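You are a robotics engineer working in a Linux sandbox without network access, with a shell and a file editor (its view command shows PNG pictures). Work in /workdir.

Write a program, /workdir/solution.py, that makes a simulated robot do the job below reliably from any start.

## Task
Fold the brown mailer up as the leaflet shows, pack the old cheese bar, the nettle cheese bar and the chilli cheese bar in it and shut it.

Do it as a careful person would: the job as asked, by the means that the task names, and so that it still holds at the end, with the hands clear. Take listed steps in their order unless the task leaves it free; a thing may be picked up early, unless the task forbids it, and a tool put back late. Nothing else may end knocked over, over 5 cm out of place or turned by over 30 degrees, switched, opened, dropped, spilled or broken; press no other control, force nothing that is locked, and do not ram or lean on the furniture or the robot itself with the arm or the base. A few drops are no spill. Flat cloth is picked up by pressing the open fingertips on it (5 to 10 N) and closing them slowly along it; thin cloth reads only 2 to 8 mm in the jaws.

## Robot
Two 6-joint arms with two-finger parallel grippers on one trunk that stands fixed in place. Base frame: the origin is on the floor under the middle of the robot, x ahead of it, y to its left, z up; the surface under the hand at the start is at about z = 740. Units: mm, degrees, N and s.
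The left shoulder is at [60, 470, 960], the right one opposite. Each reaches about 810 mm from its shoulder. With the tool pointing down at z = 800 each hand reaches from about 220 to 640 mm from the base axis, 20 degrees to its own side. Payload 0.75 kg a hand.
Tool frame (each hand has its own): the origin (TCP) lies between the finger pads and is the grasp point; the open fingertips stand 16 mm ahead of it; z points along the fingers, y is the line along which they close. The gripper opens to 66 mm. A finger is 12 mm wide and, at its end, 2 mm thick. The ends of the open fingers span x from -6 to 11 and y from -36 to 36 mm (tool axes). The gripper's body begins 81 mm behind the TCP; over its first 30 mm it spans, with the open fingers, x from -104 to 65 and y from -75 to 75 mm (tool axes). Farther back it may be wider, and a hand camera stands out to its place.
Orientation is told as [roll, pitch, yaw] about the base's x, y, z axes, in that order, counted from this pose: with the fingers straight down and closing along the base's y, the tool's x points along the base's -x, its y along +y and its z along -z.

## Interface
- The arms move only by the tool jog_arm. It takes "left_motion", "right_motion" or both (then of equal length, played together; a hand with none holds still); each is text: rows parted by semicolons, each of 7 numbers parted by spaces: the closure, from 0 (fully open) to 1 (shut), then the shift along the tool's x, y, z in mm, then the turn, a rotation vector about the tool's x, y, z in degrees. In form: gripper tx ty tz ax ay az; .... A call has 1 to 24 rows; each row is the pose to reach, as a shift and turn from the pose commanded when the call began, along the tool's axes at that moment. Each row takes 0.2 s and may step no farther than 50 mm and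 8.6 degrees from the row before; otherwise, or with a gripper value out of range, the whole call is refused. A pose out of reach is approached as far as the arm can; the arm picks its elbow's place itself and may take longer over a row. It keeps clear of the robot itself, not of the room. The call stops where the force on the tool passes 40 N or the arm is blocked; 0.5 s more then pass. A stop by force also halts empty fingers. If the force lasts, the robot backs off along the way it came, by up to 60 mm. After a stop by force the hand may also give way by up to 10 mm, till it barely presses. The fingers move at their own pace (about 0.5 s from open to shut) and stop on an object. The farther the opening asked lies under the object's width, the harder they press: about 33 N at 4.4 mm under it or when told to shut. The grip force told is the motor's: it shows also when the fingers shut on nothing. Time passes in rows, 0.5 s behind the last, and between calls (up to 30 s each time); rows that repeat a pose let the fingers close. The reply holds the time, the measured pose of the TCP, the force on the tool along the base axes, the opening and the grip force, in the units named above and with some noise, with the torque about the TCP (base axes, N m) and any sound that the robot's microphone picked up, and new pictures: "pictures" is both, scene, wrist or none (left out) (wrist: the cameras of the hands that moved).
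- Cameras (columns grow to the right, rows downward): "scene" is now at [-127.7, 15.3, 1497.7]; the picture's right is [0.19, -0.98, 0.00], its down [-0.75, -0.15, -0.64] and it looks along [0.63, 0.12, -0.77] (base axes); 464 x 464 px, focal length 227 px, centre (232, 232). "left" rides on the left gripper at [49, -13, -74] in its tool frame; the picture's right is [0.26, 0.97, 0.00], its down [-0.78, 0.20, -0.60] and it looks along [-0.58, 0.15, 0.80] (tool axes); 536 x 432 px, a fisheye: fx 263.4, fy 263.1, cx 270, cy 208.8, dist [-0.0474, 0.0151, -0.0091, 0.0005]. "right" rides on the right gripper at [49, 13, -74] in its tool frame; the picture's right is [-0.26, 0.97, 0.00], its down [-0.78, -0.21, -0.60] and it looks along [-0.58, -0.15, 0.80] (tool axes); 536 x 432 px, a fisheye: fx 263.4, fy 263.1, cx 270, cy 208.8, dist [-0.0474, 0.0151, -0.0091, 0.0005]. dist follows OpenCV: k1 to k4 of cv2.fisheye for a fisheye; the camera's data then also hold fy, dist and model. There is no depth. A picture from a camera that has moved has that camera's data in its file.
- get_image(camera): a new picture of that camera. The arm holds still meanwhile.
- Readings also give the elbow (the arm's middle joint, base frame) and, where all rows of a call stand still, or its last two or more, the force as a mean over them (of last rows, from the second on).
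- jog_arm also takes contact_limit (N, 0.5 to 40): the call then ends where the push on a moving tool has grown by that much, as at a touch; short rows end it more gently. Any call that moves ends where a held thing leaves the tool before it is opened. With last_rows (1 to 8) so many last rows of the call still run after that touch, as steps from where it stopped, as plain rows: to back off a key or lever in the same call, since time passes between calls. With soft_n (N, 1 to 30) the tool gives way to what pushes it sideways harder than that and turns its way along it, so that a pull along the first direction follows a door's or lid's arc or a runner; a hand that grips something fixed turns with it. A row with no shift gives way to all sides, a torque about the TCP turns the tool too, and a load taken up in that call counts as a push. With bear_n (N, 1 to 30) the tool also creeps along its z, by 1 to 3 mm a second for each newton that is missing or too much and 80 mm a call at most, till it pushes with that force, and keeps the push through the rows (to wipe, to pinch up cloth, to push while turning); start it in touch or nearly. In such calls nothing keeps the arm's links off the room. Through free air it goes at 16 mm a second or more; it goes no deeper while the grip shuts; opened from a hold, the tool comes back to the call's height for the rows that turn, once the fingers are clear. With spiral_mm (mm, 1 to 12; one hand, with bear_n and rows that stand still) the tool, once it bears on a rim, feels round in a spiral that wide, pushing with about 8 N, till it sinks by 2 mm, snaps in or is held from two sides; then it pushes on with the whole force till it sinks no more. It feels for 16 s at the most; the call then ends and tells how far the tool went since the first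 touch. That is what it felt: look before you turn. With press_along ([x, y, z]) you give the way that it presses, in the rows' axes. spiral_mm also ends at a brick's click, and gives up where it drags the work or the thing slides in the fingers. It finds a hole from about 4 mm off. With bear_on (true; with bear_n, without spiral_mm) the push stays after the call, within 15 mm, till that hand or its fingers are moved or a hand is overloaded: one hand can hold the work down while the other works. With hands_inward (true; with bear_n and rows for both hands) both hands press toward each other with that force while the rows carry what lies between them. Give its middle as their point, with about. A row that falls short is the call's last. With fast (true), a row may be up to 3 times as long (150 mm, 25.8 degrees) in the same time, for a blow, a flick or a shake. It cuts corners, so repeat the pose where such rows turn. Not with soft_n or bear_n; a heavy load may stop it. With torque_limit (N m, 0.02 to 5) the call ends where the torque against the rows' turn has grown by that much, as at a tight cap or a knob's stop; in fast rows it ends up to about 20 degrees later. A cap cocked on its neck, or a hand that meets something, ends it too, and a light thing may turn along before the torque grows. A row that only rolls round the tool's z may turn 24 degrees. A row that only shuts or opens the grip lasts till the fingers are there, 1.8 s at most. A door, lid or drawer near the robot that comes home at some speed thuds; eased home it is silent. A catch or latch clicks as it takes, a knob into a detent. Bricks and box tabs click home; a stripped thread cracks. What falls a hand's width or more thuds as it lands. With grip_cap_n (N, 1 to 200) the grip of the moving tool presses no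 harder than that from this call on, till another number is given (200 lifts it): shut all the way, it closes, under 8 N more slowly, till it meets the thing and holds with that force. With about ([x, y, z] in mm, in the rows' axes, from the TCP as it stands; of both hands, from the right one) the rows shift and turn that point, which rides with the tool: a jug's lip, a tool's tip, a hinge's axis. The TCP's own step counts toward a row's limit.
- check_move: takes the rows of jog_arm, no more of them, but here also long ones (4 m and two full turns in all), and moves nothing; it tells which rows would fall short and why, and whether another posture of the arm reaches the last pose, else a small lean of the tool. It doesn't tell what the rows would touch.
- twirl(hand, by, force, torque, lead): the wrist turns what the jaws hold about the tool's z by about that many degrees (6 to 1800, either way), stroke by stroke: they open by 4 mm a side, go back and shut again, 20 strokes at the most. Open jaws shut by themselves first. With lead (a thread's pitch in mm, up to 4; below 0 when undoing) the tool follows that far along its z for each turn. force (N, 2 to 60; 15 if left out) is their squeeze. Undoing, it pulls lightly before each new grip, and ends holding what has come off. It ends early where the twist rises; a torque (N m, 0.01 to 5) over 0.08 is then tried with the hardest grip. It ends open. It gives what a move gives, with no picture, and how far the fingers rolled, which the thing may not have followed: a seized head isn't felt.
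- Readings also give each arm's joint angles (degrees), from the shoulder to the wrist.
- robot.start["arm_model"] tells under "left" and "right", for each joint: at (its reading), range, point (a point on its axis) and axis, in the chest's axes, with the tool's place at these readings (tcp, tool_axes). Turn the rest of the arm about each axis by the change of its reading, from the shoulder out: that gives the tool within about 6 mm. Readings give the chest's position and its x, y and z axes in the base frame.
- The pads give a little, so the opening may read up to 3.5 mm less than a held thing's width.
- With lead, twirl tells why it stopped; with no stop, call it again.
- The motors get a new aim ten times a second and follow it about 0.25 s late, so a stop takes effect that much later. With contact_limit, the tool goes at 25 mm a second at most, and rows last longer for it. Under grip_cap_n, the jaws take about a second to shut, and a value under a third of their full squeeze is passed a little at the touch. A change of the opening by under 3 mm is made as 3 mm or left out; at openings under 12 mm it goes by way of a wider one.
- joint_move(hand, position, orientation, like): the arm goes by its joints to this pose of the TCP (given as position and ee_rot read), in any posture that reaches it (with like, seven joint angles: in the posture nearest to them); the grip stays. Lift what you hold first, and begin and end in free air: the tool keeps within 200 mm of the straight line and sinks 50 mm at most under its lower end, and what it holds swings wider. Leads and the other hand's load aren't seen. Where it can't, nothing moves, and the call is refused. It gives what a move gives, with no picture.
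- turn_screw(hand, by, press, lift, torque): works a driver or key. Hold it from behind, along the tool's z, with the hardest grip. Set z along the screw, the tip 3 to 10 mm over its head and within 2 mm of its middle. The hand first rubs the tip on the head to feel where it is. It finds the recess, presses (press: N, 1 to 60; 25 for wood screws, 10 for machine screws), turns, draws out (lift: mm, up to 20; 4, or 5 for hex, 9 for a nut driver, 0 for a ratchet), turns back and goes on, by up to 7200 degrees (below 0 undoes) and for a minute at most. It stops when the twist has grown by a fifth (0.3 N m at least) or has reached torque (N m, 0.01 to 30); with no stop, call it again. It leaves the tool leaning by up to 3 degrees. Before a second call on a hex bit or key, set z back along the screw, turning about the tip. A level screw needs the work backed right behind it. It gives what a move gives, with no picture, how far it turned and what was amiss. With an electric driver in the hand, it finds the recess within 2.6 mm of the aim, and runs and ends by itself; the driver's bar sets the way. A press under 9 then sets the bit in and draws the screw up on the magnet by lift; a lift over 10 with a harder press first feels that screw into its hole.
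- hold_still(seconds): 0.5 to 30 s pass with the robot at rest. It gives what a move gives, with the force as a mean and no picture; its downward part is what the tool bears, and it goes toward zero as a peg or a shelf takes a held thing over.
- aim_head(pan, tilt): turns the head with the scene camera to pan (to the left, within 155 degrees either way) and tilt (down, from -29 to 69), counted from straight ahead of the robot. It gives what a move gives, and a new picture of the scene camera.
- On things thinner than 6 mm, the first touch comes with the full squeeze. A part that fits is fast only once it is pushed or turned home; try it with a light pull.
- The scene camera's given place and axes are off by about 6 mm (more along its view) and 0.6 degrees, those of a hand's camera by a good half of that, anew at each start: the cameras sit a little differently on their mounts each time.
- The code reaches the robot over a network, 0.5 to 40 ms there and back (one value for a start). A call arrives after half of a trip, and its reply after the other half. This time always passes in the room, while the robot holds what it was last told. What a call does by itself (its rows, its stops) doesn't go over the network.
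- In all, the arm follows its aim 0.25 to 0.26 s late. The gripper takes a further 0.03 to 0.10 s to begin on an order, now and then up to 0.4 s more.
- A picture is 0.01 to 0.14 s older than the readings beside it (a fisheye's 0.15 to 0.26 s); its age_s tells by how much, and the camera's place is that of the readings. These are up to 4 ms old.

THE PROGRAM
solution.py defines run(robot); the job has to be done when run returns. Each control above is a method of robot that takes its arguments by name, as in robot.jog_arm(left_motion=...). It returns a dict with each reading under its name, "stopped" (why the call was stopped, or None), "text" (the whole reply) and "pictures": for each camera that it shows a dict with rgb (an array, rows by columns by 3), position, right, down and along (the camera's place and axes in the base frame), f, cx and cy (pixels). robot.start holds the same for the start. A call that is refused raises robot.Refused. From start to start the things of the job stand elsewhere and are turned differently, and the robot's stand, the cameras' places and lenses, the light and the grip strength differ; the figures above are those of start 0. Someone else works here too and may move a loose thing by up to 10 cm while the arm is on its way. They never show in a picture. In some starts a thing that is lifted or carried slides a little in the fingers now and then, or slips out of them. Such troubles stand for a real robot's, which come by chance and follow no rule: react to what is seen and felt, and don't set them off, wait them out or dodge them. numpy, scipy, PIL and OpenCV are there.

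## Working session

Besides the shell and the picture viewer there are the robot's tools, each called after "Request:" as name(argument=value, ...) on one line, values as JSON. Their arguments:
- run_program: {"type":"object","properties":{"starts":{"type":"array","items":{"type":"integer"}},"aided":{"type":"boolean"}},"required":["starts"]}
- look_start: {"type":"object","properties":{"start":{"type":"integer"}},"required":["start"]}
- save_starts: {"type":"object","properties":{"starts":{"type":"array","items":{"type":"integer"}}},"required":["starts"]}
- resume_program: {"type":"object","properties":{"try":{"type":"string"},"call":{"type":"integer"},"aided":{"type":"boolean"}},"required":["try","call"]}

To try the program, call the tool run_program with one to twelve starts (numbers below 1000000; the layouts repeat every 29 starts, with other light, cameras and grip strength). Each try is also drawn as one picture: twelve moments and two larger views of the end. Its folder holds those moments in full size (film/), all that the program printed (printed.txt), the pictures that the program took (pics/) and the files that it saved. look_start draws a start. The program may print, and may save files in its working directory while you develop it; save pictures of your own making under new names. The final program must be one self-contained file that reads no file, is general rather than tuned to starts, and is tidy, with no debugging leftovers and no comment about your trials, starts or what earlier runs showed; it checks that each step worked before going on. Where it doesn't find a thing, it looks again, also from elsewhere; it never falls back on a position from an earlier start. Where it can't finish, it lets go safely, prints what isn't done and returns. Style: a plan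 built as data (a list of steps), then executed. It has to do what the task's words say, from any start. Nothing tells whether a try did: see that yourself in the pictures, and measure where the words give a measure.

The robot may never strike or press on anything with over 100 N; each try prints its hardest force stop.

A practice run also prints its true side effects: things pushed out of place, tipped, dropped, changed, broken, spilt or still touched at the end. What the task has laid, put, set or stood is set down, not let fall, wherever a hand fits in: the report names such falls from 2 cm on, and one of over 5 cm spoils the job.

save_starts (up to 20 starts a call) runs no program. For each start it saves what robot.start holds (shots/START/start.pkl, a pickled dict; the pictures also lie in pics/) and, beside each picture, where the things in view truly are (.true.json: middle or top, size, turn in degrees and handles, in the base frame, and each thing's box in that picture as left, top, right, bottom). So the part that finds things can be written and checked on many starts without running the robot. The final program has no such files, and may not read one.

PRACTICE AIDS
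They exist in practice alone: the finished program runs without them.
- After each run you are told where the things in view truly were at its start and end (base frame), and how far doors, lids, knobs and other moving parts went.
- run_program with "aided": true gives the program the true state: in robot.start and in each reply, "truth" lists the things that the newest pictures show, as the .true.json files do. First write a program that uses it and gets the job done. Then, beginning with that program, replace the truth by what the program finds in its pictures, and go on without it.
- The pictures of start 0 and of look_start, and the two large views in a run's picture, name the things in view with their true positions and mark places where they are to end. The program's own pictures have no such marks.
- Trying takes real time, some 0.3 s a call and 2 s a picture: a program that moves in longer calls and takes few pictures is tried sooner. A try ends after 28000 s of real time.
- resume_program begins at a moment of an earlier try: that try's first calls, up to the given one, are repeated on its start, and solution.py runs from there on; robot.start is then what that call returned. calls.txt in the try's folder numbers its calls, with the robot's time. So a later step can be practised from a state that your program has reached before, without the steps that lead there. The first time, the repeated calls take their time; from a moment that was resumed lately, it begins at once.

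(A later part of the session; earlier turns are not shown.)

View /workdir/tmp/m.png

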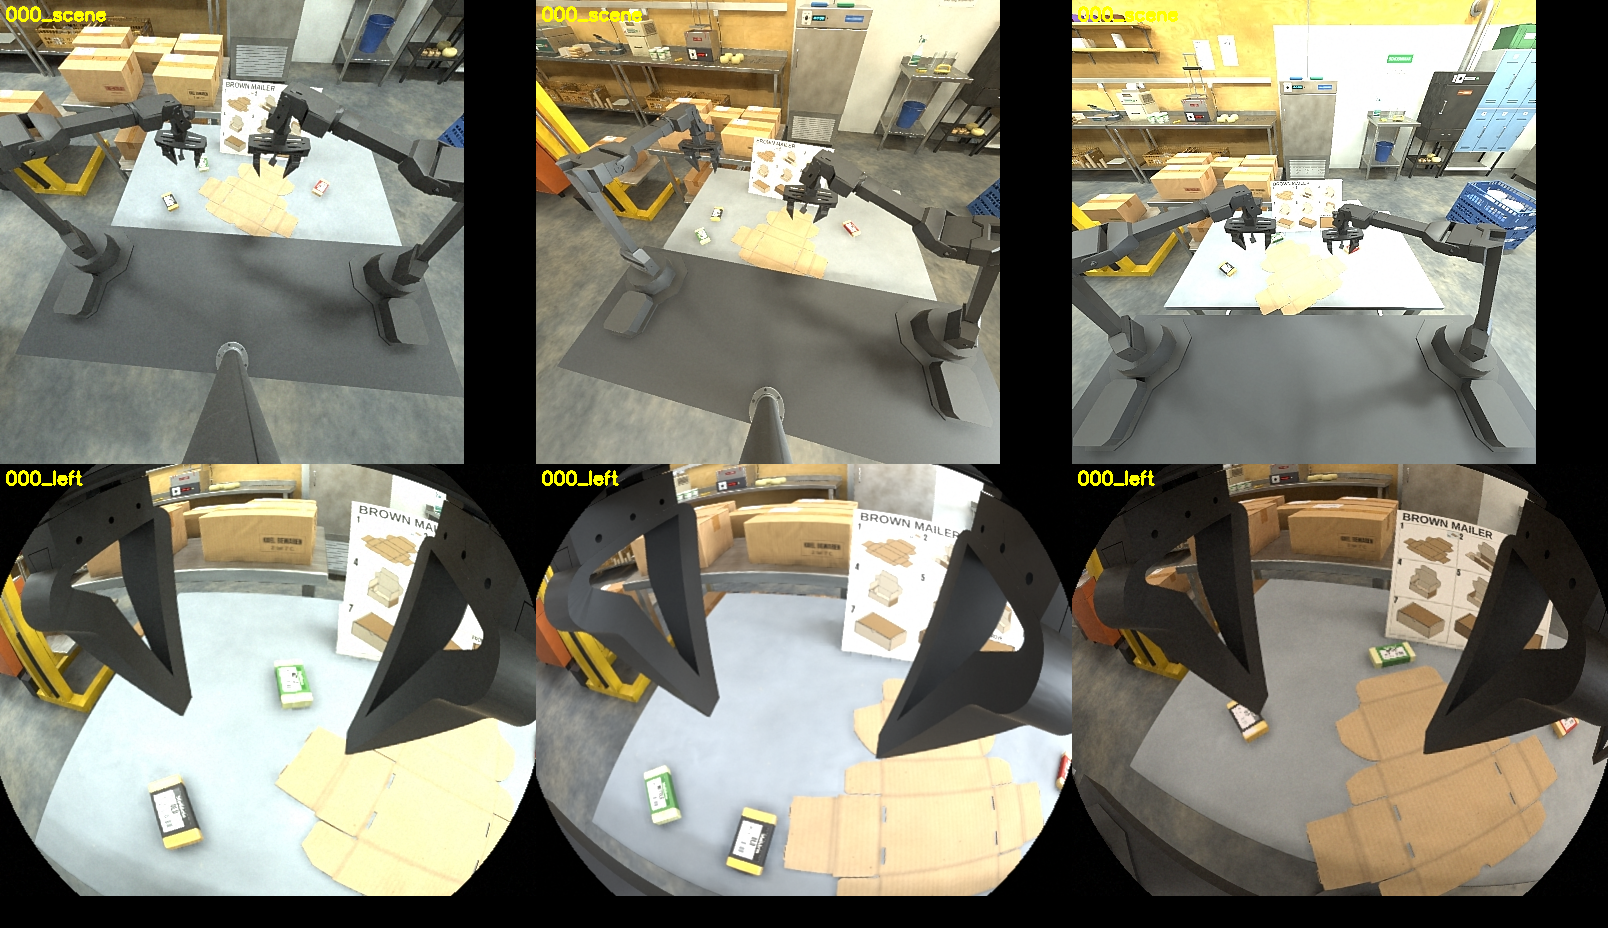

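```bash
cd /workdir; wc -l src/*.py | grep -v x_res; cat src/d_vision.py
```

```text
   143 src/a_geom.py
   385 src/b_motion.py
   118 src/c_model.py
   355 src/d_vision.py
   190 src/d_world.py
    97 src/dev.py
   327 src/e_fold.py
   200 src/f_pack.py
   151 src/g_close.py
   186 src/h_plan.py
    15 src/x1.py
    10 src/x2.py
    13 src/x3.py
    21 src/x4.py
  2227 total
# ---------------------------------------------------------------- pictures

CARD_TINT = 0.15        # how much redder than blue the card is, beside the table's grey


def camera_pose(picture):
    return vec(*picture['position']), Rotation.from_matrix(np.column_stack([picture[k] for k in ('right', 'down', 'along')])).as_matrix()


def sample(image, pixels, order=1):
    return map_coordinates(image, [pixels[..., 1], pixels[..., 0]], order=order, cval=0)


class View:
    """A picture with its colours balanced on the table, and the place of its camera."""

    def __init__(self, picture, pose=None, mount=None):
        self.position, self.axes = pose or camera_pose(picture)
        self.focal, self.centre = vec(picture['f'], picture.get('fy', picture['f'])), vec(picture['cx'], picture['cy'])
        self.warp = np.array([*picture['dist'][::-1], 1]) if 'dist' in picture else None
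        rgb = cv2.GaussianBlur(picture['rgb'].astype(np.float32), (0, 0), 0.7)
        pixels = np.dstack(np.meshgrid(np.arange(rgb.shape[1]), np.arange(rgb.shape[0])))
        clear = np.zeros(rgb.shape[:2], np.uint8)
        clear[3:-3, 3:-3] = 1
        if mount is not None:
            clear[np.linalg.norm(pixels - self.centre, axis=2) > 258] = 0
            for shape in FINGER_SHAPES:
                cv2.fillPoly(clear, [self.project(shape, mount).round().astype(np.int32)], 0)
            clear = cv2.erode(clear, np.ones((9, 9)))
        else:
            clear[self.on_level(pixels, BASE_TOP)[..., 0] < BASE_EDGE + 8] = 0
        ground = self.on_level(pixels[::4, ::4], TABLE)
        colours = rgb[::4, ::4][(np.abs(ground[..., :2] - (480, 0)) < (220, 520)).all(2) & (clear[::4, ::4] > 0)]
        if len(colours) < 200:
            raise Trouble('a camera does not see the table')
        colours = colours[colours.sum(1) > 0.5 * np.percentile(colours.sum(1), 95)]
        warmth = (colours[:, 0] - colours[:, 2]) / colours.sum(1)
        self.rgb = rgb / np.median(colours[np.abs(warmth - np.percentile(warmth, 8)) < 0.03], 0)
        red, green, blue = np.moveaxis(self.rgb, 2, 0)
        self.light, self.warm = self.rgb.mean(2), red - blue
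        self.tint = self.warm / (3 * self.light + 0.01)
        hue = (green - blue) / np.maximum(self.warm, 0.01)
        self.clear = (clear > 0).astype(np.float32)
        self.card = ((self.tint > CARD_TINT / 2) & (self.tint < 2.2 * CARD_TINT) & (np.abs(hue - 0.57) < 0.28) & (self.light > 0.25)) * self.clear
        self.vote = np.where(self.card > 0, 1, -1.0 * (self.light > 0.5) * (self.tint < CARD_TINT / 2) * self.clear).astype(np.float32)

    def project(self, points, pose=None):
        position, axes = pose or (self.position, self.axes)
        local = (points - position) @ axes
        if self.warp is None:
            return self.centre + self.focal * local[..., :2] / np.maximum(local[..., 2:], 1)
        off = np.hypot(local[..., :1], local[..., 1:2]) + 1e-9
        angle = np.minimum(np.arctan2(off, local[..., 2:]), 1.6)
        return self.centre + self.focal * local[..., :2] * angle * np.polyval(self.warp, angle ** 2) / off

    def rays(self, pixels, axes=None):
        flat = (pixels - self.centre) / self.focal
        off = np.linalg.norm(flat, axis=-1, keepdims=True) + 1e-9
        angle = np.arctan(off) if self.warp is None else off
        for _ in range(0 if self.warp is None else 6):
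            angle = np.minimum(off / np.polyval(self.warp, angle ** 2), 1.6)
        return np.concatenate([np.sin(angle) * flat / off, np.cos(angle)], -1) @ (self.axes if axes is None else axes).T

    def from_above(self, image, place, length, width, step, z=0):
        """A part of an image as it would look from straight above, with rows along the x of a frame on the table."""
        x, y = np.meshgrid(np.arange(-length / 2, length / 2, step), np.arange(-width / 2, width / 2, step), indexing='ij')
        points = placed(np.dstack([x, y, np.full(x.shape, z)]), place)
        return points, cv2.remap(image, self.project(points).astype(np.float32), None, cv2.INTER_LINEAR)

    def on_level(self, pixels, z):
        """Where the rays of some pixels meet a level plane."""
        rays = self.rays(pixels)
        return self.position + rays * (z - self.position[2]) / np.minimum(rays[..., 2:], -1e-3)


def finger_shapes():
    """Outlines, in tool axes, that together cover the open fingers."""
    corners = np.array([(10, 0, 16), (-1, 0, 16), (19, 25, -34), (19, 3, -34), (-18, 25, -34), (-18, 3, -34), (33, 28, -48), (33, 4, -48),
                        (-27, 28, -56), (-27, 5, -56), (22, 28, -72), (22, 4, -72), (-24, 4, -75), (-24, 28, -75)]) + (0, OPEN / 2, 0)
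    return [np.concatenate([np.linspace(p, q, 6) for p, q in ((a, b), (b, tip), (tip, a))]) * (1, side, 1)
            for side in (1, -1) for a, b in itertools.combinations(corners, 2) for tip in corners[:2]]


FINGER_SHAPES = finger_shapes()


def find_mount(view, light, mount):
    """Where a camera really sits on its hand, from the outline of the open fingertips."""
    points, along = [], []
    for side in (1, -1):
        outer, inner = vec(9.67, side * 33.17, 16.06), vec(-0.74, side * 33.17, 16.06)
        for start, way, low, high, count, sign in ((outer, vec(0.18, side * 0.5, -1), 2.5, 22, 10, 1), (inner, vec(1, 0, 0), 2.6, 7.8, 5, 1),
                                                   (inner, vec(-0.34, side * 0.09, -1), 4, 35, 10, -1)):
            points += [start + way * step for step in np.linspace(low, high, count)]
            along += [way * side * sign] * count
    points, along = np.array(points), np.array(along)

    def pose(change):
        return mount[0] + change[:3], mount[1] @ rot(*change[3:])

    change = np.zeros(6)
    for width in (14, 6, 3, 2):
        pixels = view.project(points, pose(change))
        normals = (view.project(points + along / 10, pose(change)) - pixels)[:, ::-1] * (1, -1)
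        normals /= np.linalg.norm(normals, axis=1, keepdims=True)
        line = pixels[:, None] + normals[:, None] * np.arange(-width, width + 0.1, 0.25)[:, None]
        profile = sample(light, line)
        profile *= np.sign(np.mean(profile[:, -1] - profile[:, 0]))
        step = np.gradient(profile, axis=1).argmax(1)
        found = line[np.arange(len(line)), step]
        good = (profile[:, -1] - profile[:, 0] > 0.2) & (step > 0) & (step < line.shape[1] - 1)
        change = least_squares(lambda c: np.append(((view.project(points, pose(c)) - found) * normals).sum(1)[good],
                                                   0.4 * c / (3, 3, 3, 0.3, 0.3, 0.3)), change, loss='soft_l1', f_scale=0.3).x
    return pose(change)


# ---------------------------------------------------------------- finding the mailer

def rim(outline, step, margin=0.0):
    """Points along an outline and the outward normal at each."""
    sense = np.sign(cv2.contourArea(outline.astype(np.float32), oriented=True))
    points, normals = [], []
    for a, b in zip(outline, np.roll(outline, -1, 0)):
        count = max(1, round(np.linalg.norm(b - a) / step))
        points += [a + (b - a) * (k + margin) / count for k in range(count)]
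        normals += [sense * unit(b - a)[::-1] * (1, -1)] * count
    return np.array(points), np.array(normals)


def blank_map():
    """Which panel each square millimetre of the flat blank belongs to."""
    labels = np.full((600, 600), -1, np.int16)
    for index, panel in enumerate(PANELS.values()):
        cv2.fillPoly(labels, [((panel.outline[:, ::-1] + 300) * 8).round().astype(np.int32)], index, shift=3)
    return labels


NAMES = list(PANELS)
BLANK_MAP = blank_map()
RIMS = [rim(panel.outline, 3.5, 0.5) for panel in PANELS.values()]
EDGE_PANEL = np.concatenate([np.full(len(points), index) for index, (points, _) in enumerate(RIMS)])
EDGE_POINT = lifted(np.concatenate([points for points, _ in RIMS]), CARD / 2)
EDGE_NORMAL = lifted(np.concatenate([normals for _, normals in RIMS]), 0)
SHAPES = [lifted(rim(panel.outline, 35)[0], CARD / 2) for panel in PANELS.values()]


class Fit:
    """The mailer's place and creases, and small changes of the cameras' poses, made to agree with some views."""

    def __init__(self, views, place, angles, place_doubt, angle_doubts, camera_doubt):
        self.views = views
        self.prior = np.concatenate([place, [angles.get(name, 0) for name in NAMES], np.zeros(6 * len(views))])
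        self.doubt = np.concatenate([np.multiply(place_doubt, (1, 1, 0.4)), [angle_doubts.get(name, 0) for name in NAMES],
                                     np.tile(np.repeat(camera_doubt, 3), len(views))])
        self.values, self.free = self.prior.copy(), np.flatnonzero(self.doubt)
        self.limits = [(-np.inf, np.inf)] * len(self.prior)
        self.limits[3:3 + len(NAMES)] = [(-25 if 'ear' in name[0] else -5, 91 if name == 'lid' else 170) for name in NAMES]
        self.match, self.seen, self.information = 0, 0, None

    @property
    def place(self):
        return self.values[:3].copy()

    @property
    def angles(self):
        return dict(zip(NAMES, self.values[3:]))

    def poses(self, values):
        """The turns and shifts of the panels and the poses of the cameras, all in the mailer's frame."""
        panels = folded(dict(zip(NAMES, values[3:])))
        frame, origin = rot(0, 0, values[2]), vec(*values[:2], TABLE)
        cameras = [(frame.T @ (view.position + change[:3] - origin), frame.T @ rot(*change[3:]) @ view.axes)
                   for view, change in zip(self.views, values[3 + len(NAMES):].reshape(-1, 6))]
        return np.array([panels[name][0] for name in NAMES]), np.array([panels[name][1] for name in NAMES]), cameras

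    def overlap(self, values):
        """How much card, less how much of other things, the views show where the mailer is taken to be."""
        turns, shifts, cameras = self.poses(values)
        shapes = [shape @ turn.T + shift for shape, turn, shift in zip(SHAPES, turns, shifts)]
        total, ends = 0, np.cumsum([len(shape) for shape in shapes])[:-1]
        for view, camera in zip(self.views, cameras):
            mask = np.zeros(view.vote.shape, np.uint8)
            for pixels in np.split((view.project(np.concatenate(shapes), camera) * 8).astype(np.int32), ends):
                cv2.fillPoly(mask, [pixels], 1, shift=3)
            total += cv2.mean(view.vote, mask)[0] * cv2.countNonZero(mask)
        return total

    def search(self, scales=(0.6, 0.3, 0.15, 0.07), least=1.0):
        """Climb to the best overlap, in what is doubted by more than the least."""
        def score(values):
            return self.overlap(values) - 10 * np.sum(((values - self.prior)[self.free] / self.doubt[self.free]) ** 2)

        best = score(self.values)
        for scale in scales:
            for _ in range(10):
                before = best
                for index, sign in itertools.product(np.flatnonzero(self.doubt > least), (1, -1)):
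                    trial = self.values.copy()
                    trial[index] += sign * scale * self.doubt[index]
                    rating = score(trial) if self.limits[index][0] <= trial[index] <= self.limits[index][1] else -np.inf
                    if rating > best:
                        best, self.values = rating, trial
                if best == before:
                    break
        return best

    @staticmethod
    def depth(turns, shifts, origin, rays):
        """How far each ray goes till it meets the mailer."""
        starts = np.einsum('pi,pij->pj', origin - shifts, turns)[:, None]
        ways = rays @ turns
        length = (CARD / 2 - starts[..., 2]) / (ways[..., 2] + 1e-9)
        cells = np.clip(starts[..., :2] + length[..., None] * ways[..., :2] + 300.5, 0, 599).astype(int)
        hit = (BLANK_MAP[cells[..., 0], cells[..., 1]] == np.arange(len(NAMES))[:, None]) & (length > 0)
        return np.where(hit, length, np.inf).min(0)

    def edges(self, view, turns, shifts, camera, chosen=slice(None)):
        """The edge points in sight: their panels, places in the blank, pixels, outward normals, and the depth behind them."""
        panel, point, normal = EDGE_PANEL[chosen], EDGE_POINT[chosen], EDGE_NORMAL[chosen]
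        centre = np.einsum('nij,nj->ni', turns[panel], point) + shifts[panel]
        face, out = turns[panel][:, :, 2], np.einsum('nij,nj->ni', turns[panel], normal)
        sight = centre - camera[0]
        across = np.cross(sight, np.cross(face, out))
        across *= np.sign((across * out).sum(1, keepdims=True)) / np.linalg.norm(across, axis=1, keepdims=True)
        rise = np.sign((across * face).sum(1, keepdims=True)) * CARD / 2
        pixels = view.project(centre + rise * face, camera)
        along = view.project(centre + rise * face + np.cross(face, out) / 10, camera) - pixels
        normals = along[:, ::-1] * (1, -1) / (np.linalg.norm(along, axis=1, keepdims=True) + 1e-9)
        normals *= np.sign(((view.project(centre + rise * face + across / 10, camera) - pixels) * normals).sum(1, keepdims=True))
        behind = np.min([self.depth(turns, shifts, camera[0], view.rays(pixels + step * normals, camera[1])) for step in (1.5, 4)], 0)
        behind -= np.linalg.norm(sight, axis=1)
        keep = (behind > 6) & (sample(view.clear, pixels, 0) > 0)
        return panel[keep], (point + rise * (0, 0, 1))[keep], pixels[keep], normals[keep], behind[keep]

    def refine(self, widths=(8, 4, 2.5, 2)):
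        """Bring the mailer's outline onto the edges between card and other things."""
        for width in widths:
            turns, shifts, cameras = self.poses(self.values)
            matches, self.seen = [], 0
            for view, camera in zip(self.views, cameras):
                panel, point, pixels, normals, behind = self.edges(view, turns, shifts, camera)
                line = pixels[:, None] + normals[:, None] * np.arange(-width, width + 0.1, 0.25)[:, None]
                slope = -4 * np.gradient(sample(view.warm, line), axis=1) * sample(view.clear, line, 0)
                step = slope.argmax(1)
                found = line[np.arange(len(line)), step]
                outer = np.isinf(behind) & (sample(view.light, pixels + 4 * normals) > 0.45) & (sample(view.light, pixels - 4 * normals) > 0.25)
                good = outer & (slope.max(1) > 0.035) & (step > 0) & (step < line.shape[1] - 1)
                good &= (sample(view.card, found - 3 * normals, 0) > 0) & (sample(view.tint, found + 3 * normals) < CARD_TINT / 2)
                matches.append((panel[good], point[good], found[good], normals[good]))
                self.seen += outer.sum()

            def misses(free):
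                values = self.values.copy()
                values[self.free] = free
                turns, shifts, cameras = self.poses(values)
                apart = [((view.project(np.einsum('nij,nj->ni', turns[panel], point) + shifts[panel], camera) - found) * normals).sum(1)
                         for view, camera, (panel, point, found, normals) in zip(self.views, cameras, matches)]
                soft = max(0.6, width / 4)
                apart = np.concatenate(apart)
                return np.append(np.sign(apart) * soft * np.sqrt(np.log1p((apart / soft) ** 2)) / 1.5,
                                 (free - self.prior[self.free]) / self.doubt[self.free])

            result = least_squares(misses, self.values[self.free], x_scale=self.doubt[self.free], max_nfev=12)
            self.values[self.free], self.information = result.x, result.jac.T @ result.jac
            self.match = np.sum(np.abs(result.fun[:-len(self.free)]) < 0.55) / max(self.seen, 1)
        return self

    def scan(self, name, low, high):
        """Turn a flap through a range of angles, and leave it where its edges show best."""
        index, ratings = NAMES.index(name), []
        angles = np.arange(low, high, 1.5)
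        for angle in angles:
            self.values[3 + index] = angle
            turns, shifts, cameras = self.poses(self.values)
            rating = 0
            for view, camera in zip(self.views, cameras):
                pixels, normals = self.edges(view, turns, shifts, camera, EDGE_PANEL == index)[2:4]
                line = pixels[:, None] + normals[:, None] * np.arange(-2, 2.1)[:, None]
                shade = np.abs(np.diff(np.log(sample(view.light, line) + 0.1))) + 2 * np.abs(np.diff(sample(view.tint, line)))
                inside = sample(view.card, pixels - 4 * normals, 0)
                rating += np.sum(np.minimum(shade @ (0.5, 1, 1, 0.5) / 0.2, 1) * inside - 0.4)
            ratings.append(rating)
        self.values[3 + index] = angles[np.argmax(ratings)]
        return angles, ratings


def find_mailer(view, angles):
    """Search the whole table for the mailer, bent as it is taken to be."""
    pixels = np.argwhere(view.card > 0)[:, ::-1]
    ground = view.on_level(pixels, TABLE)
    mask = np.zeros(view.card.shape, np.uint8)
    mask[tuple(pixels[(np.abs(ground[:, :2] - (400, 0)) < (300, 500)).all(1)].T[::-1])] = 1
    count, _, stats, middles = cv2.connectedComponentsWithStats(cv2.morphologyEx(mask, cv2.MORPH_CLOSE, np.ones((5, 5))))
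    if count < 2:
        raise Trouble('the mailer is not in sight')
    body = Scene(vec(0, 0, 0), angles).mailer_points().mean(0)
    middle = view.on_level(middles[1 + stats[1:, cv2.CC_STAT_AREA].argmax()], body[2])
    fits = [Fit([view], vec(*(middle - rot(0, 0, yaw) @ body)[:2], yaw), angles, 50, {}, (0, 0)) for yaw in range(-180, 180, 30)]
    return max(fits, key=lambda fit: fit.search((0.4, 0.2, 0.1, 0.04))).place


# ---------------------------------------------------------------- finding the other things

BAR_COLOURS = {'old': ((0.3, 0.3, 0.28), (1.5, 1.2, 0.55)),       # sleeve and cheese, against the table's grey
               'nettle': ((0.55, 0.88, 0.45), (1.4, 1.4, 1.05)),
               'chilli': ((1.25, 0.42, 0.36), (1.5, 1.3, 0.8))}
CONTRASTS = np.array([(0.25, 0.25, 0.25), (1.5, -1.5, 0), (0, 1.2, -1.2)], np.float32).T


def bar_pattern(name, step, label):
    """How a bar looks from above, with its label shifted to one side, or hidden."""
    x, y = np.meshgrid(np.arange(-54, 54.1), np.arange(-33, 33.1), indexing='ij')
    image = np.full((*x.shape, 3), 0.9, np.float32)
    image[(np.abs(x) <= BAR[0] / 2) & (np.abs(y) <= BAR[1] / 2)] = BAR_COLOURS[name][1]
    image[(np.abs(x) <= 32) & (np.abs(y) <= BAR[1] / 2)] = BAR_COLOURS[name][0]
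    if label is not None:
        image[(np.abs(x) <= 25) & (np.abs(y - label) <= 15)] = 1.25
    return cv2.GaussianBlur(image, (0, 0), step)[::step, ::step] @ CONTRASTS


def match_bar(view, name, middle, size, step, yaws, z):
    """The best match for a bar in a square around a point: how good it is, and the bar's place."""
    patterns, best = [bar_pattern(name, step, label) for label in (-4, 4, None)], (0, None)
    image = np.where(view.clear[..., None] > 0, view.rgb, 0.9).astype(np.float32) @ CONTRASTS
    for yaw in yaws:
        points, patch = view.from_above(image, (*middle[:2], yaw), size + 108, size + 66, step, z)
        ripple = np.random.default_rng(0).normal(0, 0.05, patch.shape).astype(np.float32)     # keeps plain areas from matching
        match = np.max([cv2.matchTemplate(patch + ripple, pattern, cv2.TM_CCOEFF_NORMED) for pattern in patterns], 0)
        row, column = np.unravel_index(match.argmax(), match.shape)
        best = max(best, (match[row, column], vec(*points[row + 54 // step, column + 33 // step, :2], yaw)), key=lambda rated: rated[0])
    return best


def find_bar(view, name, middle, size, base=0):
    """Look for a bar coarsely and then finely.  It lies as high as the base over the table."""
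    z = base + BAR[2] - 2
    place = match_bar(view, name, middle, size, 3, range(0, 180, 15), z)[1]
    if place is None:
        return 0, None
    return match_bar(view, name, place, 16, 2, place[2] + np.arange(-10, 10.1, 2), z)


def find_leaflet(view):
    """Points on an upright wall over the leaflet's foot."""
    points, light = view.from_above(view.light, (760, 0, 0), 420, 1100, 3)
    white = (light > min(1.2, (1 + np.percentile(light, 96)) / 2)) & (view.from_above(view.card, (760, 0, 0), 420, 1100, 3)[1] < 0.3)
    _, labels, stats, _ = cv2.connectedComponentsWithStats(cv2.dilate(white.astype(np.uint8), np.ones((3, 3))))
    if len(stats) < 2 or stats[1:, cv2.CC_STAT_AREA].max() < 1500:
        return np.zeros((0, 3))
    hull = cv2.convexHull(points[labels == 1 + stats[1:, cv2.CC_STAT_AREA].argmax()][:, :2].astype(np.float32))[:, 0]
    front = rim(hull, 10)
    foot = front[0][(front[1][:, 0] < -0.8) & (front[0][:, 0] < hull[:, 0].min() + 90)]
    return np.concatenate([lifted(foot + (z / 8, 0), TABLE + z) for z in range(0, 281, 14)])
```

```bash
cd /workdir; cat src/d_world.py; cat vt.py; cat t_exp.py
```

```text
# ---------------------------------------------------------------- looking

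HEAD_AIMS = ((0, 55), (18, 60), (-18, 60))
PARKED = Way(at=(300, 450, 250), turn=leaning(90, 10, 90), finger=0)
TOP_LOOKOUT = Way(at=(5, 190, 165), turn=leaning(90, 36, 90), finger=0)
SIDE_LOOKOUT = Way(at=(15, 205, 215), turn=leaning(90, 62, 90), finger=0)
LOW_LOOKOUT = Way(at=(0, 215, 105), turn=leaning(90, 76, 90), finger=0)     # shows the gap under the lid
SEARCH_POSTS = [Way(at=(x, y, 190), turn=leaning(90, 10, yaw), finger=0)
                for x, y, yaw in ((420, 330, 0), (400, 350, 180), (480, 290, -70), (420, 400, 90))]
CALIBRATION_TURNS = ((100, 42, 150), (115, 20, 90), (90, 33, 90), (180, 18, 0), (90, 52, 50), (90, 45, 0), (90, 45, -60), (180, 15, 180))


def snapshots(rig, *hands):
    """Pictures of the hands' cameras, taken when the arms have come to rest."""
    rig.wait(0.6)
    return [dict(seen(rig.robot.get_image(camera=hand.name))['pictures'][hand.name], like=hand.q) for hand in hands]


def hand_view(hand, picture):
    return View(picture, hand.camera(hand.readings_in(picture)), hand.mount)


def open_hands(rig):
    if min(hand.aim.grip for hand in rig.hands.values()) < OPEN:
        rig.move([Way(gap=OPEN, time=0.6)], [Way(gap=OPEN, time=0.6)], grip_cap_n=200)


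def park(rig, side):
    rig.use((0, 0, 0), side)
    rig.jump(rig.near, PARKED)


def head_picture(rig, attempt):
    """Take the hands out of the head's sight, and return its picture of the table."""
    for side in (1, -1):
        park(rig, side)
    pan, tilt = HEAD_AIMS[attempt % len(HEAD_AIMS)]
    picture = rig.robot.aim_head(pan=pan, tilt=tilt)['pictures']['scene']
    keep('scene', rig, picture)
    return picture


def head_view(rig, picture):
    position, axes = camera_pose(picture)
    return View(picture, (position + axes @ rig.head[0], axes @ rig.head[1]))


def missing_bars(scene):
    return [name for name in BAR_COLOURS if name not in scene.packed and name not in scene.bars]


def note_bars(scene, view, middle, size, least):
    """Look for the missing bars in a square of the table."""
    for name in missing_bars(scene):
        match, place = find_bar(view, name, middle, size)
        print('   ', name, '%.2f' % match, place)
        if match > least and all(np.linalg.norm((place - other)[:2]) > 30 for other in scene.bars.values()):
            scene.bars[name] = place


def survey(rig):
    """Find the leaflet, the bare table and the bars that lie about; turn the head, then use the hands' cameras, for those not seen."""
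    scene, views = rig.scene, []
    scene.bars = {}
    for attempt in range(len(HEAD_AIMS)):
        views.append(head_view(rig, head_picture(rig, attempt)))
        note_bars(scene, views[-1], (450, 0), 1150, 0.55)
        if not missing_bars(scene):
            break
    if abs(scene.angles.get('back', 0)) < 20:
        scene.leaflet = find_leaflet(views[0])
    bare = (np.abs(views[0].tint) < 0.035) & (np.abs(views[0].light - 0.95) < 0.25) & (views[0].clear > 0)
    points, bare = views[0].from_above(bare.astype(np.float32), (450, 0, 0), 500, 1300, 6)
    scene.table = points[cv2.erode(bare, np.ones((3, 3))) > 0.9]
    for post, side in itertools.product(SEARCH_POSTS, (1, -1)):
        if missing_bars(scene):
            rig.use((0, 0, 0), side)
            rig.jump(rig.near, post)
            open_hands(rig)
            picture, = snapshots(rig, rig.near)
            keep('search', rig, picture, rig.near.name)
            note_bars(scene, hand_view(rig.near, picture), (450, side * 310), 540, 0.62)
    return views[0]


def side_views(rig):
    """Views of the mailer from its left and its right, slanting and from above."""
    place, hands, pictures = rig.scene.place, list(rig.hands.values()), []
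    for lookout in (LOW_LOOKOUT if rig.scene.angles.get('lid', 0) > 60 else SIDE_LOOKOUT, TOP_LOOKOUT):
        for hand in hands:
            rig.use((max(place[0], 310), place[1], np.clip(place[2], -8, 8)), hand.side)
            rig.jump(hand, lookout)
        open_hands(rig)
        pictures += snapshots(rig, *hands)
    keep('look', rig, pictures)
    return [hand_view(hand, picture) for hand, picture in zip(itertools.cycle(hands), pictures)]


def look(rig):
    """See where the mailer is now and how far its creases are bent, and work in its frame from here on."""
    scene, side = rig.scene, rig.side
    for attempt in range(len(HEAD_AIMS)):
        rig.views = side_views(rig)
        fit = compare(rig, track(rig.views, scene))
        if fit.match > 0.6 and fit.seen > 80:
            scene.place, scene.angles, scene.before = fit.place, fit.angles, {}
            return rig.use(scene.place, side)
        scene.place = find_mailer(head_view(rig, head_picture(rig, attempt)), scene.angles)
    raise Trouble('the mailer cannot be made out')


def track(views, scene):
    """Fit the mailer to some views, trying its last-worked creases both as they were and as they should be."""
    doubts = {name: 4 if abs(scene.angles.get(name, 0)) > 5 else 1 for name in NAMES[1:] if name not in scene.fixed}
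    doubts.update({name: 20 for name in scene.before})
    guesses = [{**scene.angles, **{name: angle + share * (scene.angles[name] - angle) for name, angle in scene.before.items()}}
               for share in ((1, 0.5, 0) if scene.before else (1,))]
    fit = max((Fit(views, scene.place, guess, 15, doubts, (0.7, 0.2)) for guess in guesses), key=lambda fit: fit.search(least=5))
    fit.refine()
    for name in scene.before:
        if name[0] in ('front ear', 'back ear', 'wing'):
            fit.scan(name, -20, 125)
    return fit


def learn_arms(rig):
    """Take pictures of the flat blank from many sides, and learn from them where the hands and the head really are."""
    scene, pictures = rig.scene, {hand: [] for hand in rig.hands.values()}
    for side, hand in rig.hands.items():
        points = rig.obstacles(hand)
        for (toward, lean, yaw) in CALIBRATION_TURNS:
            turn = leaning(toward, lean, yaw)
            for x, y in ((90, 110 * abs(sin(yaw))), (90, 120), (40, 120), (20, 170)):
                rig.use((*placed(vec(x, side * y, 0), scene.place)[:2], 0), side)
                way = Way(at=-turn[:, 2] * (135 + lean / 3), turn=turn, finger=0)
                aim = rig.target(hand.aim, way)
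                if rig.posture(hand, [aim]) is not None and rig.stretch(hand, aim) < 585 and clearance(aim.tcp, aim.tool, OPEN, points) > 35:
                    rig.jump(hand, way)
                    pictures[hand] += snapshots(rig, hand)
                    break
        park(rig, side)
    keep('cal', rig, list(pictures.values()))
    scene.place, share = calibrate(pictures, scene.place)
    print('calibrated', share, [len(p) for p in pictures.values()])
    for hand in pictures:
        hand.aim = Aim(*hand.true_pose(hand.q), gap=hand.aim.gap, grip=hand.aim.grip)
    view = View(head_picture(rig, 0))
    fit = Fit([view], scene.place, {}, 0, {}, (8, 0.7))
    fit.search()
    fit.refine((4, 2.5, 2))
    shift, turn = fit.values[-6:].reshape(2, 3)
    print('head', fit.match, shift, turn)
    rig.learnt = share > 0.8 and fit.match > 0.7 and np.abs(shift).max() < 25 and np.abs(turn).max() < 2.2
    if rig.learnt:
        rig.head = shift @ view.axes, rot(*turn @ view.axes)


def calibrate(pictures, place):
    """Fit each arm's errors to its pictures of the flat blank.  Returns the blank's place and the share of pictures that agree."""
    sightings = []
    for hand, shots in pictures.items():
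        views = [hand_view(hand, picture) for picture in shots]
        hand.mount = find_mount(views[0], np.mean([view.light for view in views], 0), MOUNT[hand.side])
        for picture in shots:
            fit = Fit([hand_view(hand, picture)], place, {}, 0, {}, (18, 4))
            fit.search()
            fit.refine((10, 6, 3, 2))
            if fit.match > 0.7 and fit.seen > 60:
                doubt = np.linalg.inv(fit.information) + np.diag(np.repeat((0.4, 0.08), 3) ** 2)
                sightings.append((hand, hand.readings_in(picture), fit.poses(fit.values)[2][0], np.linalg.cholesky(np.linalg.inv(doubt)).T))
    if min(sum(sighting[0] is hand for sighting in sightings) for hand in pictures) < 4:
        return place, 0

    def misses(values):
        errors, frame = dict(zip(pictures, values[3:].reshape(2, -1))), rot(0, 0, values[2])
        apart = []
        for hand, q, (position, axes), weight in sightings:
            told, told_axes = hand.camera(q, errors[hand])
            apart.append(weight @ np.append(placed(position, values[:3]) - told, rotvec(frame @ axes @ told_axes.T)))
        return np.append(apart, (values - prior) / doubts)

    prior, doubts = np.concatenate([place, USUAL_ERRORS, USUAL_ERRORS]), np.concatenate([(30, 30, 5), ERROR_DOUBTS, ERROR_DOUBTS])
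    values = least_squares(misses, prior, x_scale=doubts).x
    result = least_squares(misses, values, x_scale=doubts, loss='cauchy', f_scale=2.5)
    for hand, errors in zip(pictures, result.x[3:].reshape(2, -1)):
        hand.errors = errors
    agreeing = np.linalg.norm(result.fun[:6 * len(sightings)].reshape(-1, 6), axis=1) < 7
    return result.x[:3], agreeing.sum() / sum(map(len, pictures.values()))


"""vision test helpers"""
import pickle, json, time, sys
exec(''.join(open('/workdir/src/'+f).read() for f in ('a_geom.py','b_motion.py','c_model.py','d_vision.py')))
import os
for _f in ('d_world.py',):
    if os.path.exists('/workdir/src/'+_f): exec(open('/workdir/src/'+_f).read())
LOGGING=False; exec(open('/workdir/src/dev.py').read())
np.set_printoptions(precision=2,suppress=True,linewidth=200)
def overlay(fit,scale=1):
    out=[]; turns,shifts,cams=fit.poses(fit.values)
    for v,c in zip(fit.views,cams):
        im=np.clip(v.rgb[:,:,::-1]*150,0,255).astype(np.uint8); im[v.clear==0]//=2; im=cv2.resize(im,None,fx=scale,fy=scale,interpolation=cv2.INTER_CUBIC)
        p,pt,px,n,b=fit.edges(v,turns,shifts,c)
        for u,bb in zip(px,b): cv2.circle(im,tuple((((u+.5)*scale-.5)*8).astype(int)),5,(0,0,255) if np.isinf(bb) else (255,0,0),-1,cv2.LINE_AA,3)
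        if v.warp is not None: im=im[::-1,::-1]
        c_=np.zeros((int(464*scale),int(536*scale),3),np.uint8); c_[:im.shape[0],:im.shape[1]]=im; out.append(c_)
    return out
def sheet(ims,cols,path='/workdir/tmp/a.png',scale=1):
    ims=list(ims)
    while len(ims)%cols: ims.append(ims[0]*0)
    im=np.vstack([np.hstack(ims[i:i+cols]) for i in range(0,len(ims),cols)]); cv2.imwrite(path,cv2.resize(im,None,fx=scale,fy=scale,interpolation=cv2.INTER_AREA))
def shot(s):
    r=pickle.load(open(f'/workdir/shots/{s}/start.pkl','rb')); T={}
    for cam in ('scene','left','right'):
        t=json.load(open(f'/workdir/shots/{s}/pics/000_{cam}.true.json')); T.update({x['name']:x for x in (t['things'] if isinstance(t,dict) else t)})
    return r,T
def kept(run,tag=''):
    import glob
    return [pickle.load(open(f,'rb')) for f in sorted(glob.glob(f'/workdir/runs/{run}*/keep*{tag}*.pkl'))]
def hands_of(k=None):
    r=shot(0)[0]; H=[Hand(n,r) for n in ('left','right')]
    if k:
        for h in H: h.errors,h.mount=k['cal'][h.name]
    return H

def views_of(k): return [hand_view(h,p) for h,p in zip(hands_of(k)*2,k['data'][0])]
def scene_of(k): return Scene(k['place'],dict(k['angles']),dict(k['before']))
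exec(open('vt.py').read())
import glob
rows=[]
for d in sorted(glob.glob('shots/*'),key=lambda d:int(d[6:])):
    s=int(d[6:]); r,T=shot(s); m=T['brown mailer']; place=vec(*m['centre'][:2],m['yaw']+90); row=[s]
    for cam in ('scene','left','right'):
        p=r['pictures'][cam]
        try: v=View(p,mount=None if cam=='scene' else MOUNT[1 if cam=='left' else -1])
        except Trouble: row+=[np.nan]*7; continue
        pts=placed(lifted(spread(rectangle(160,150))+(80,0),3),place); px=v.project(pts); ok=sample(v.clear,px,0)>0
        raw=p['rgb'].astype(float); c=np.array([sample(raw[...,i],px) for i in range(3)]).T[ok]
        tab=np.median(raw/np.maximum(v.rgb,.01),(0,1))
        row+=[*tab,*(np.median(c,0) if len(c) else [np.nan]*3),np.mean(sample(v.card,px,0)[ok]) if len(c) else np.nan]
    rows.append(row)
R=np.array(rows); np.save('tmp/exp.npy',R); np.set_printoptions(precision=2,linewidth=200,suppress=True)
for i,cam in enumerate(('scene','left','right')):
    A=R[:,1+7*i:8+7*i]; o=np.argsort(-np.nan_to_num(A[:,1])); print(cam,'table G percentiles',np.nanpercentile(A[:,1],(0,5,25,50,75,95,100)))
    for j in list(o[:5])+list(np.argsort(np.nan_to_num(A[:,1],nan=999))[:2]): print('  ',int(R[j,0]),np.round(A[j,:6]).astype(int),'%.2f'%A[j,6])
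```

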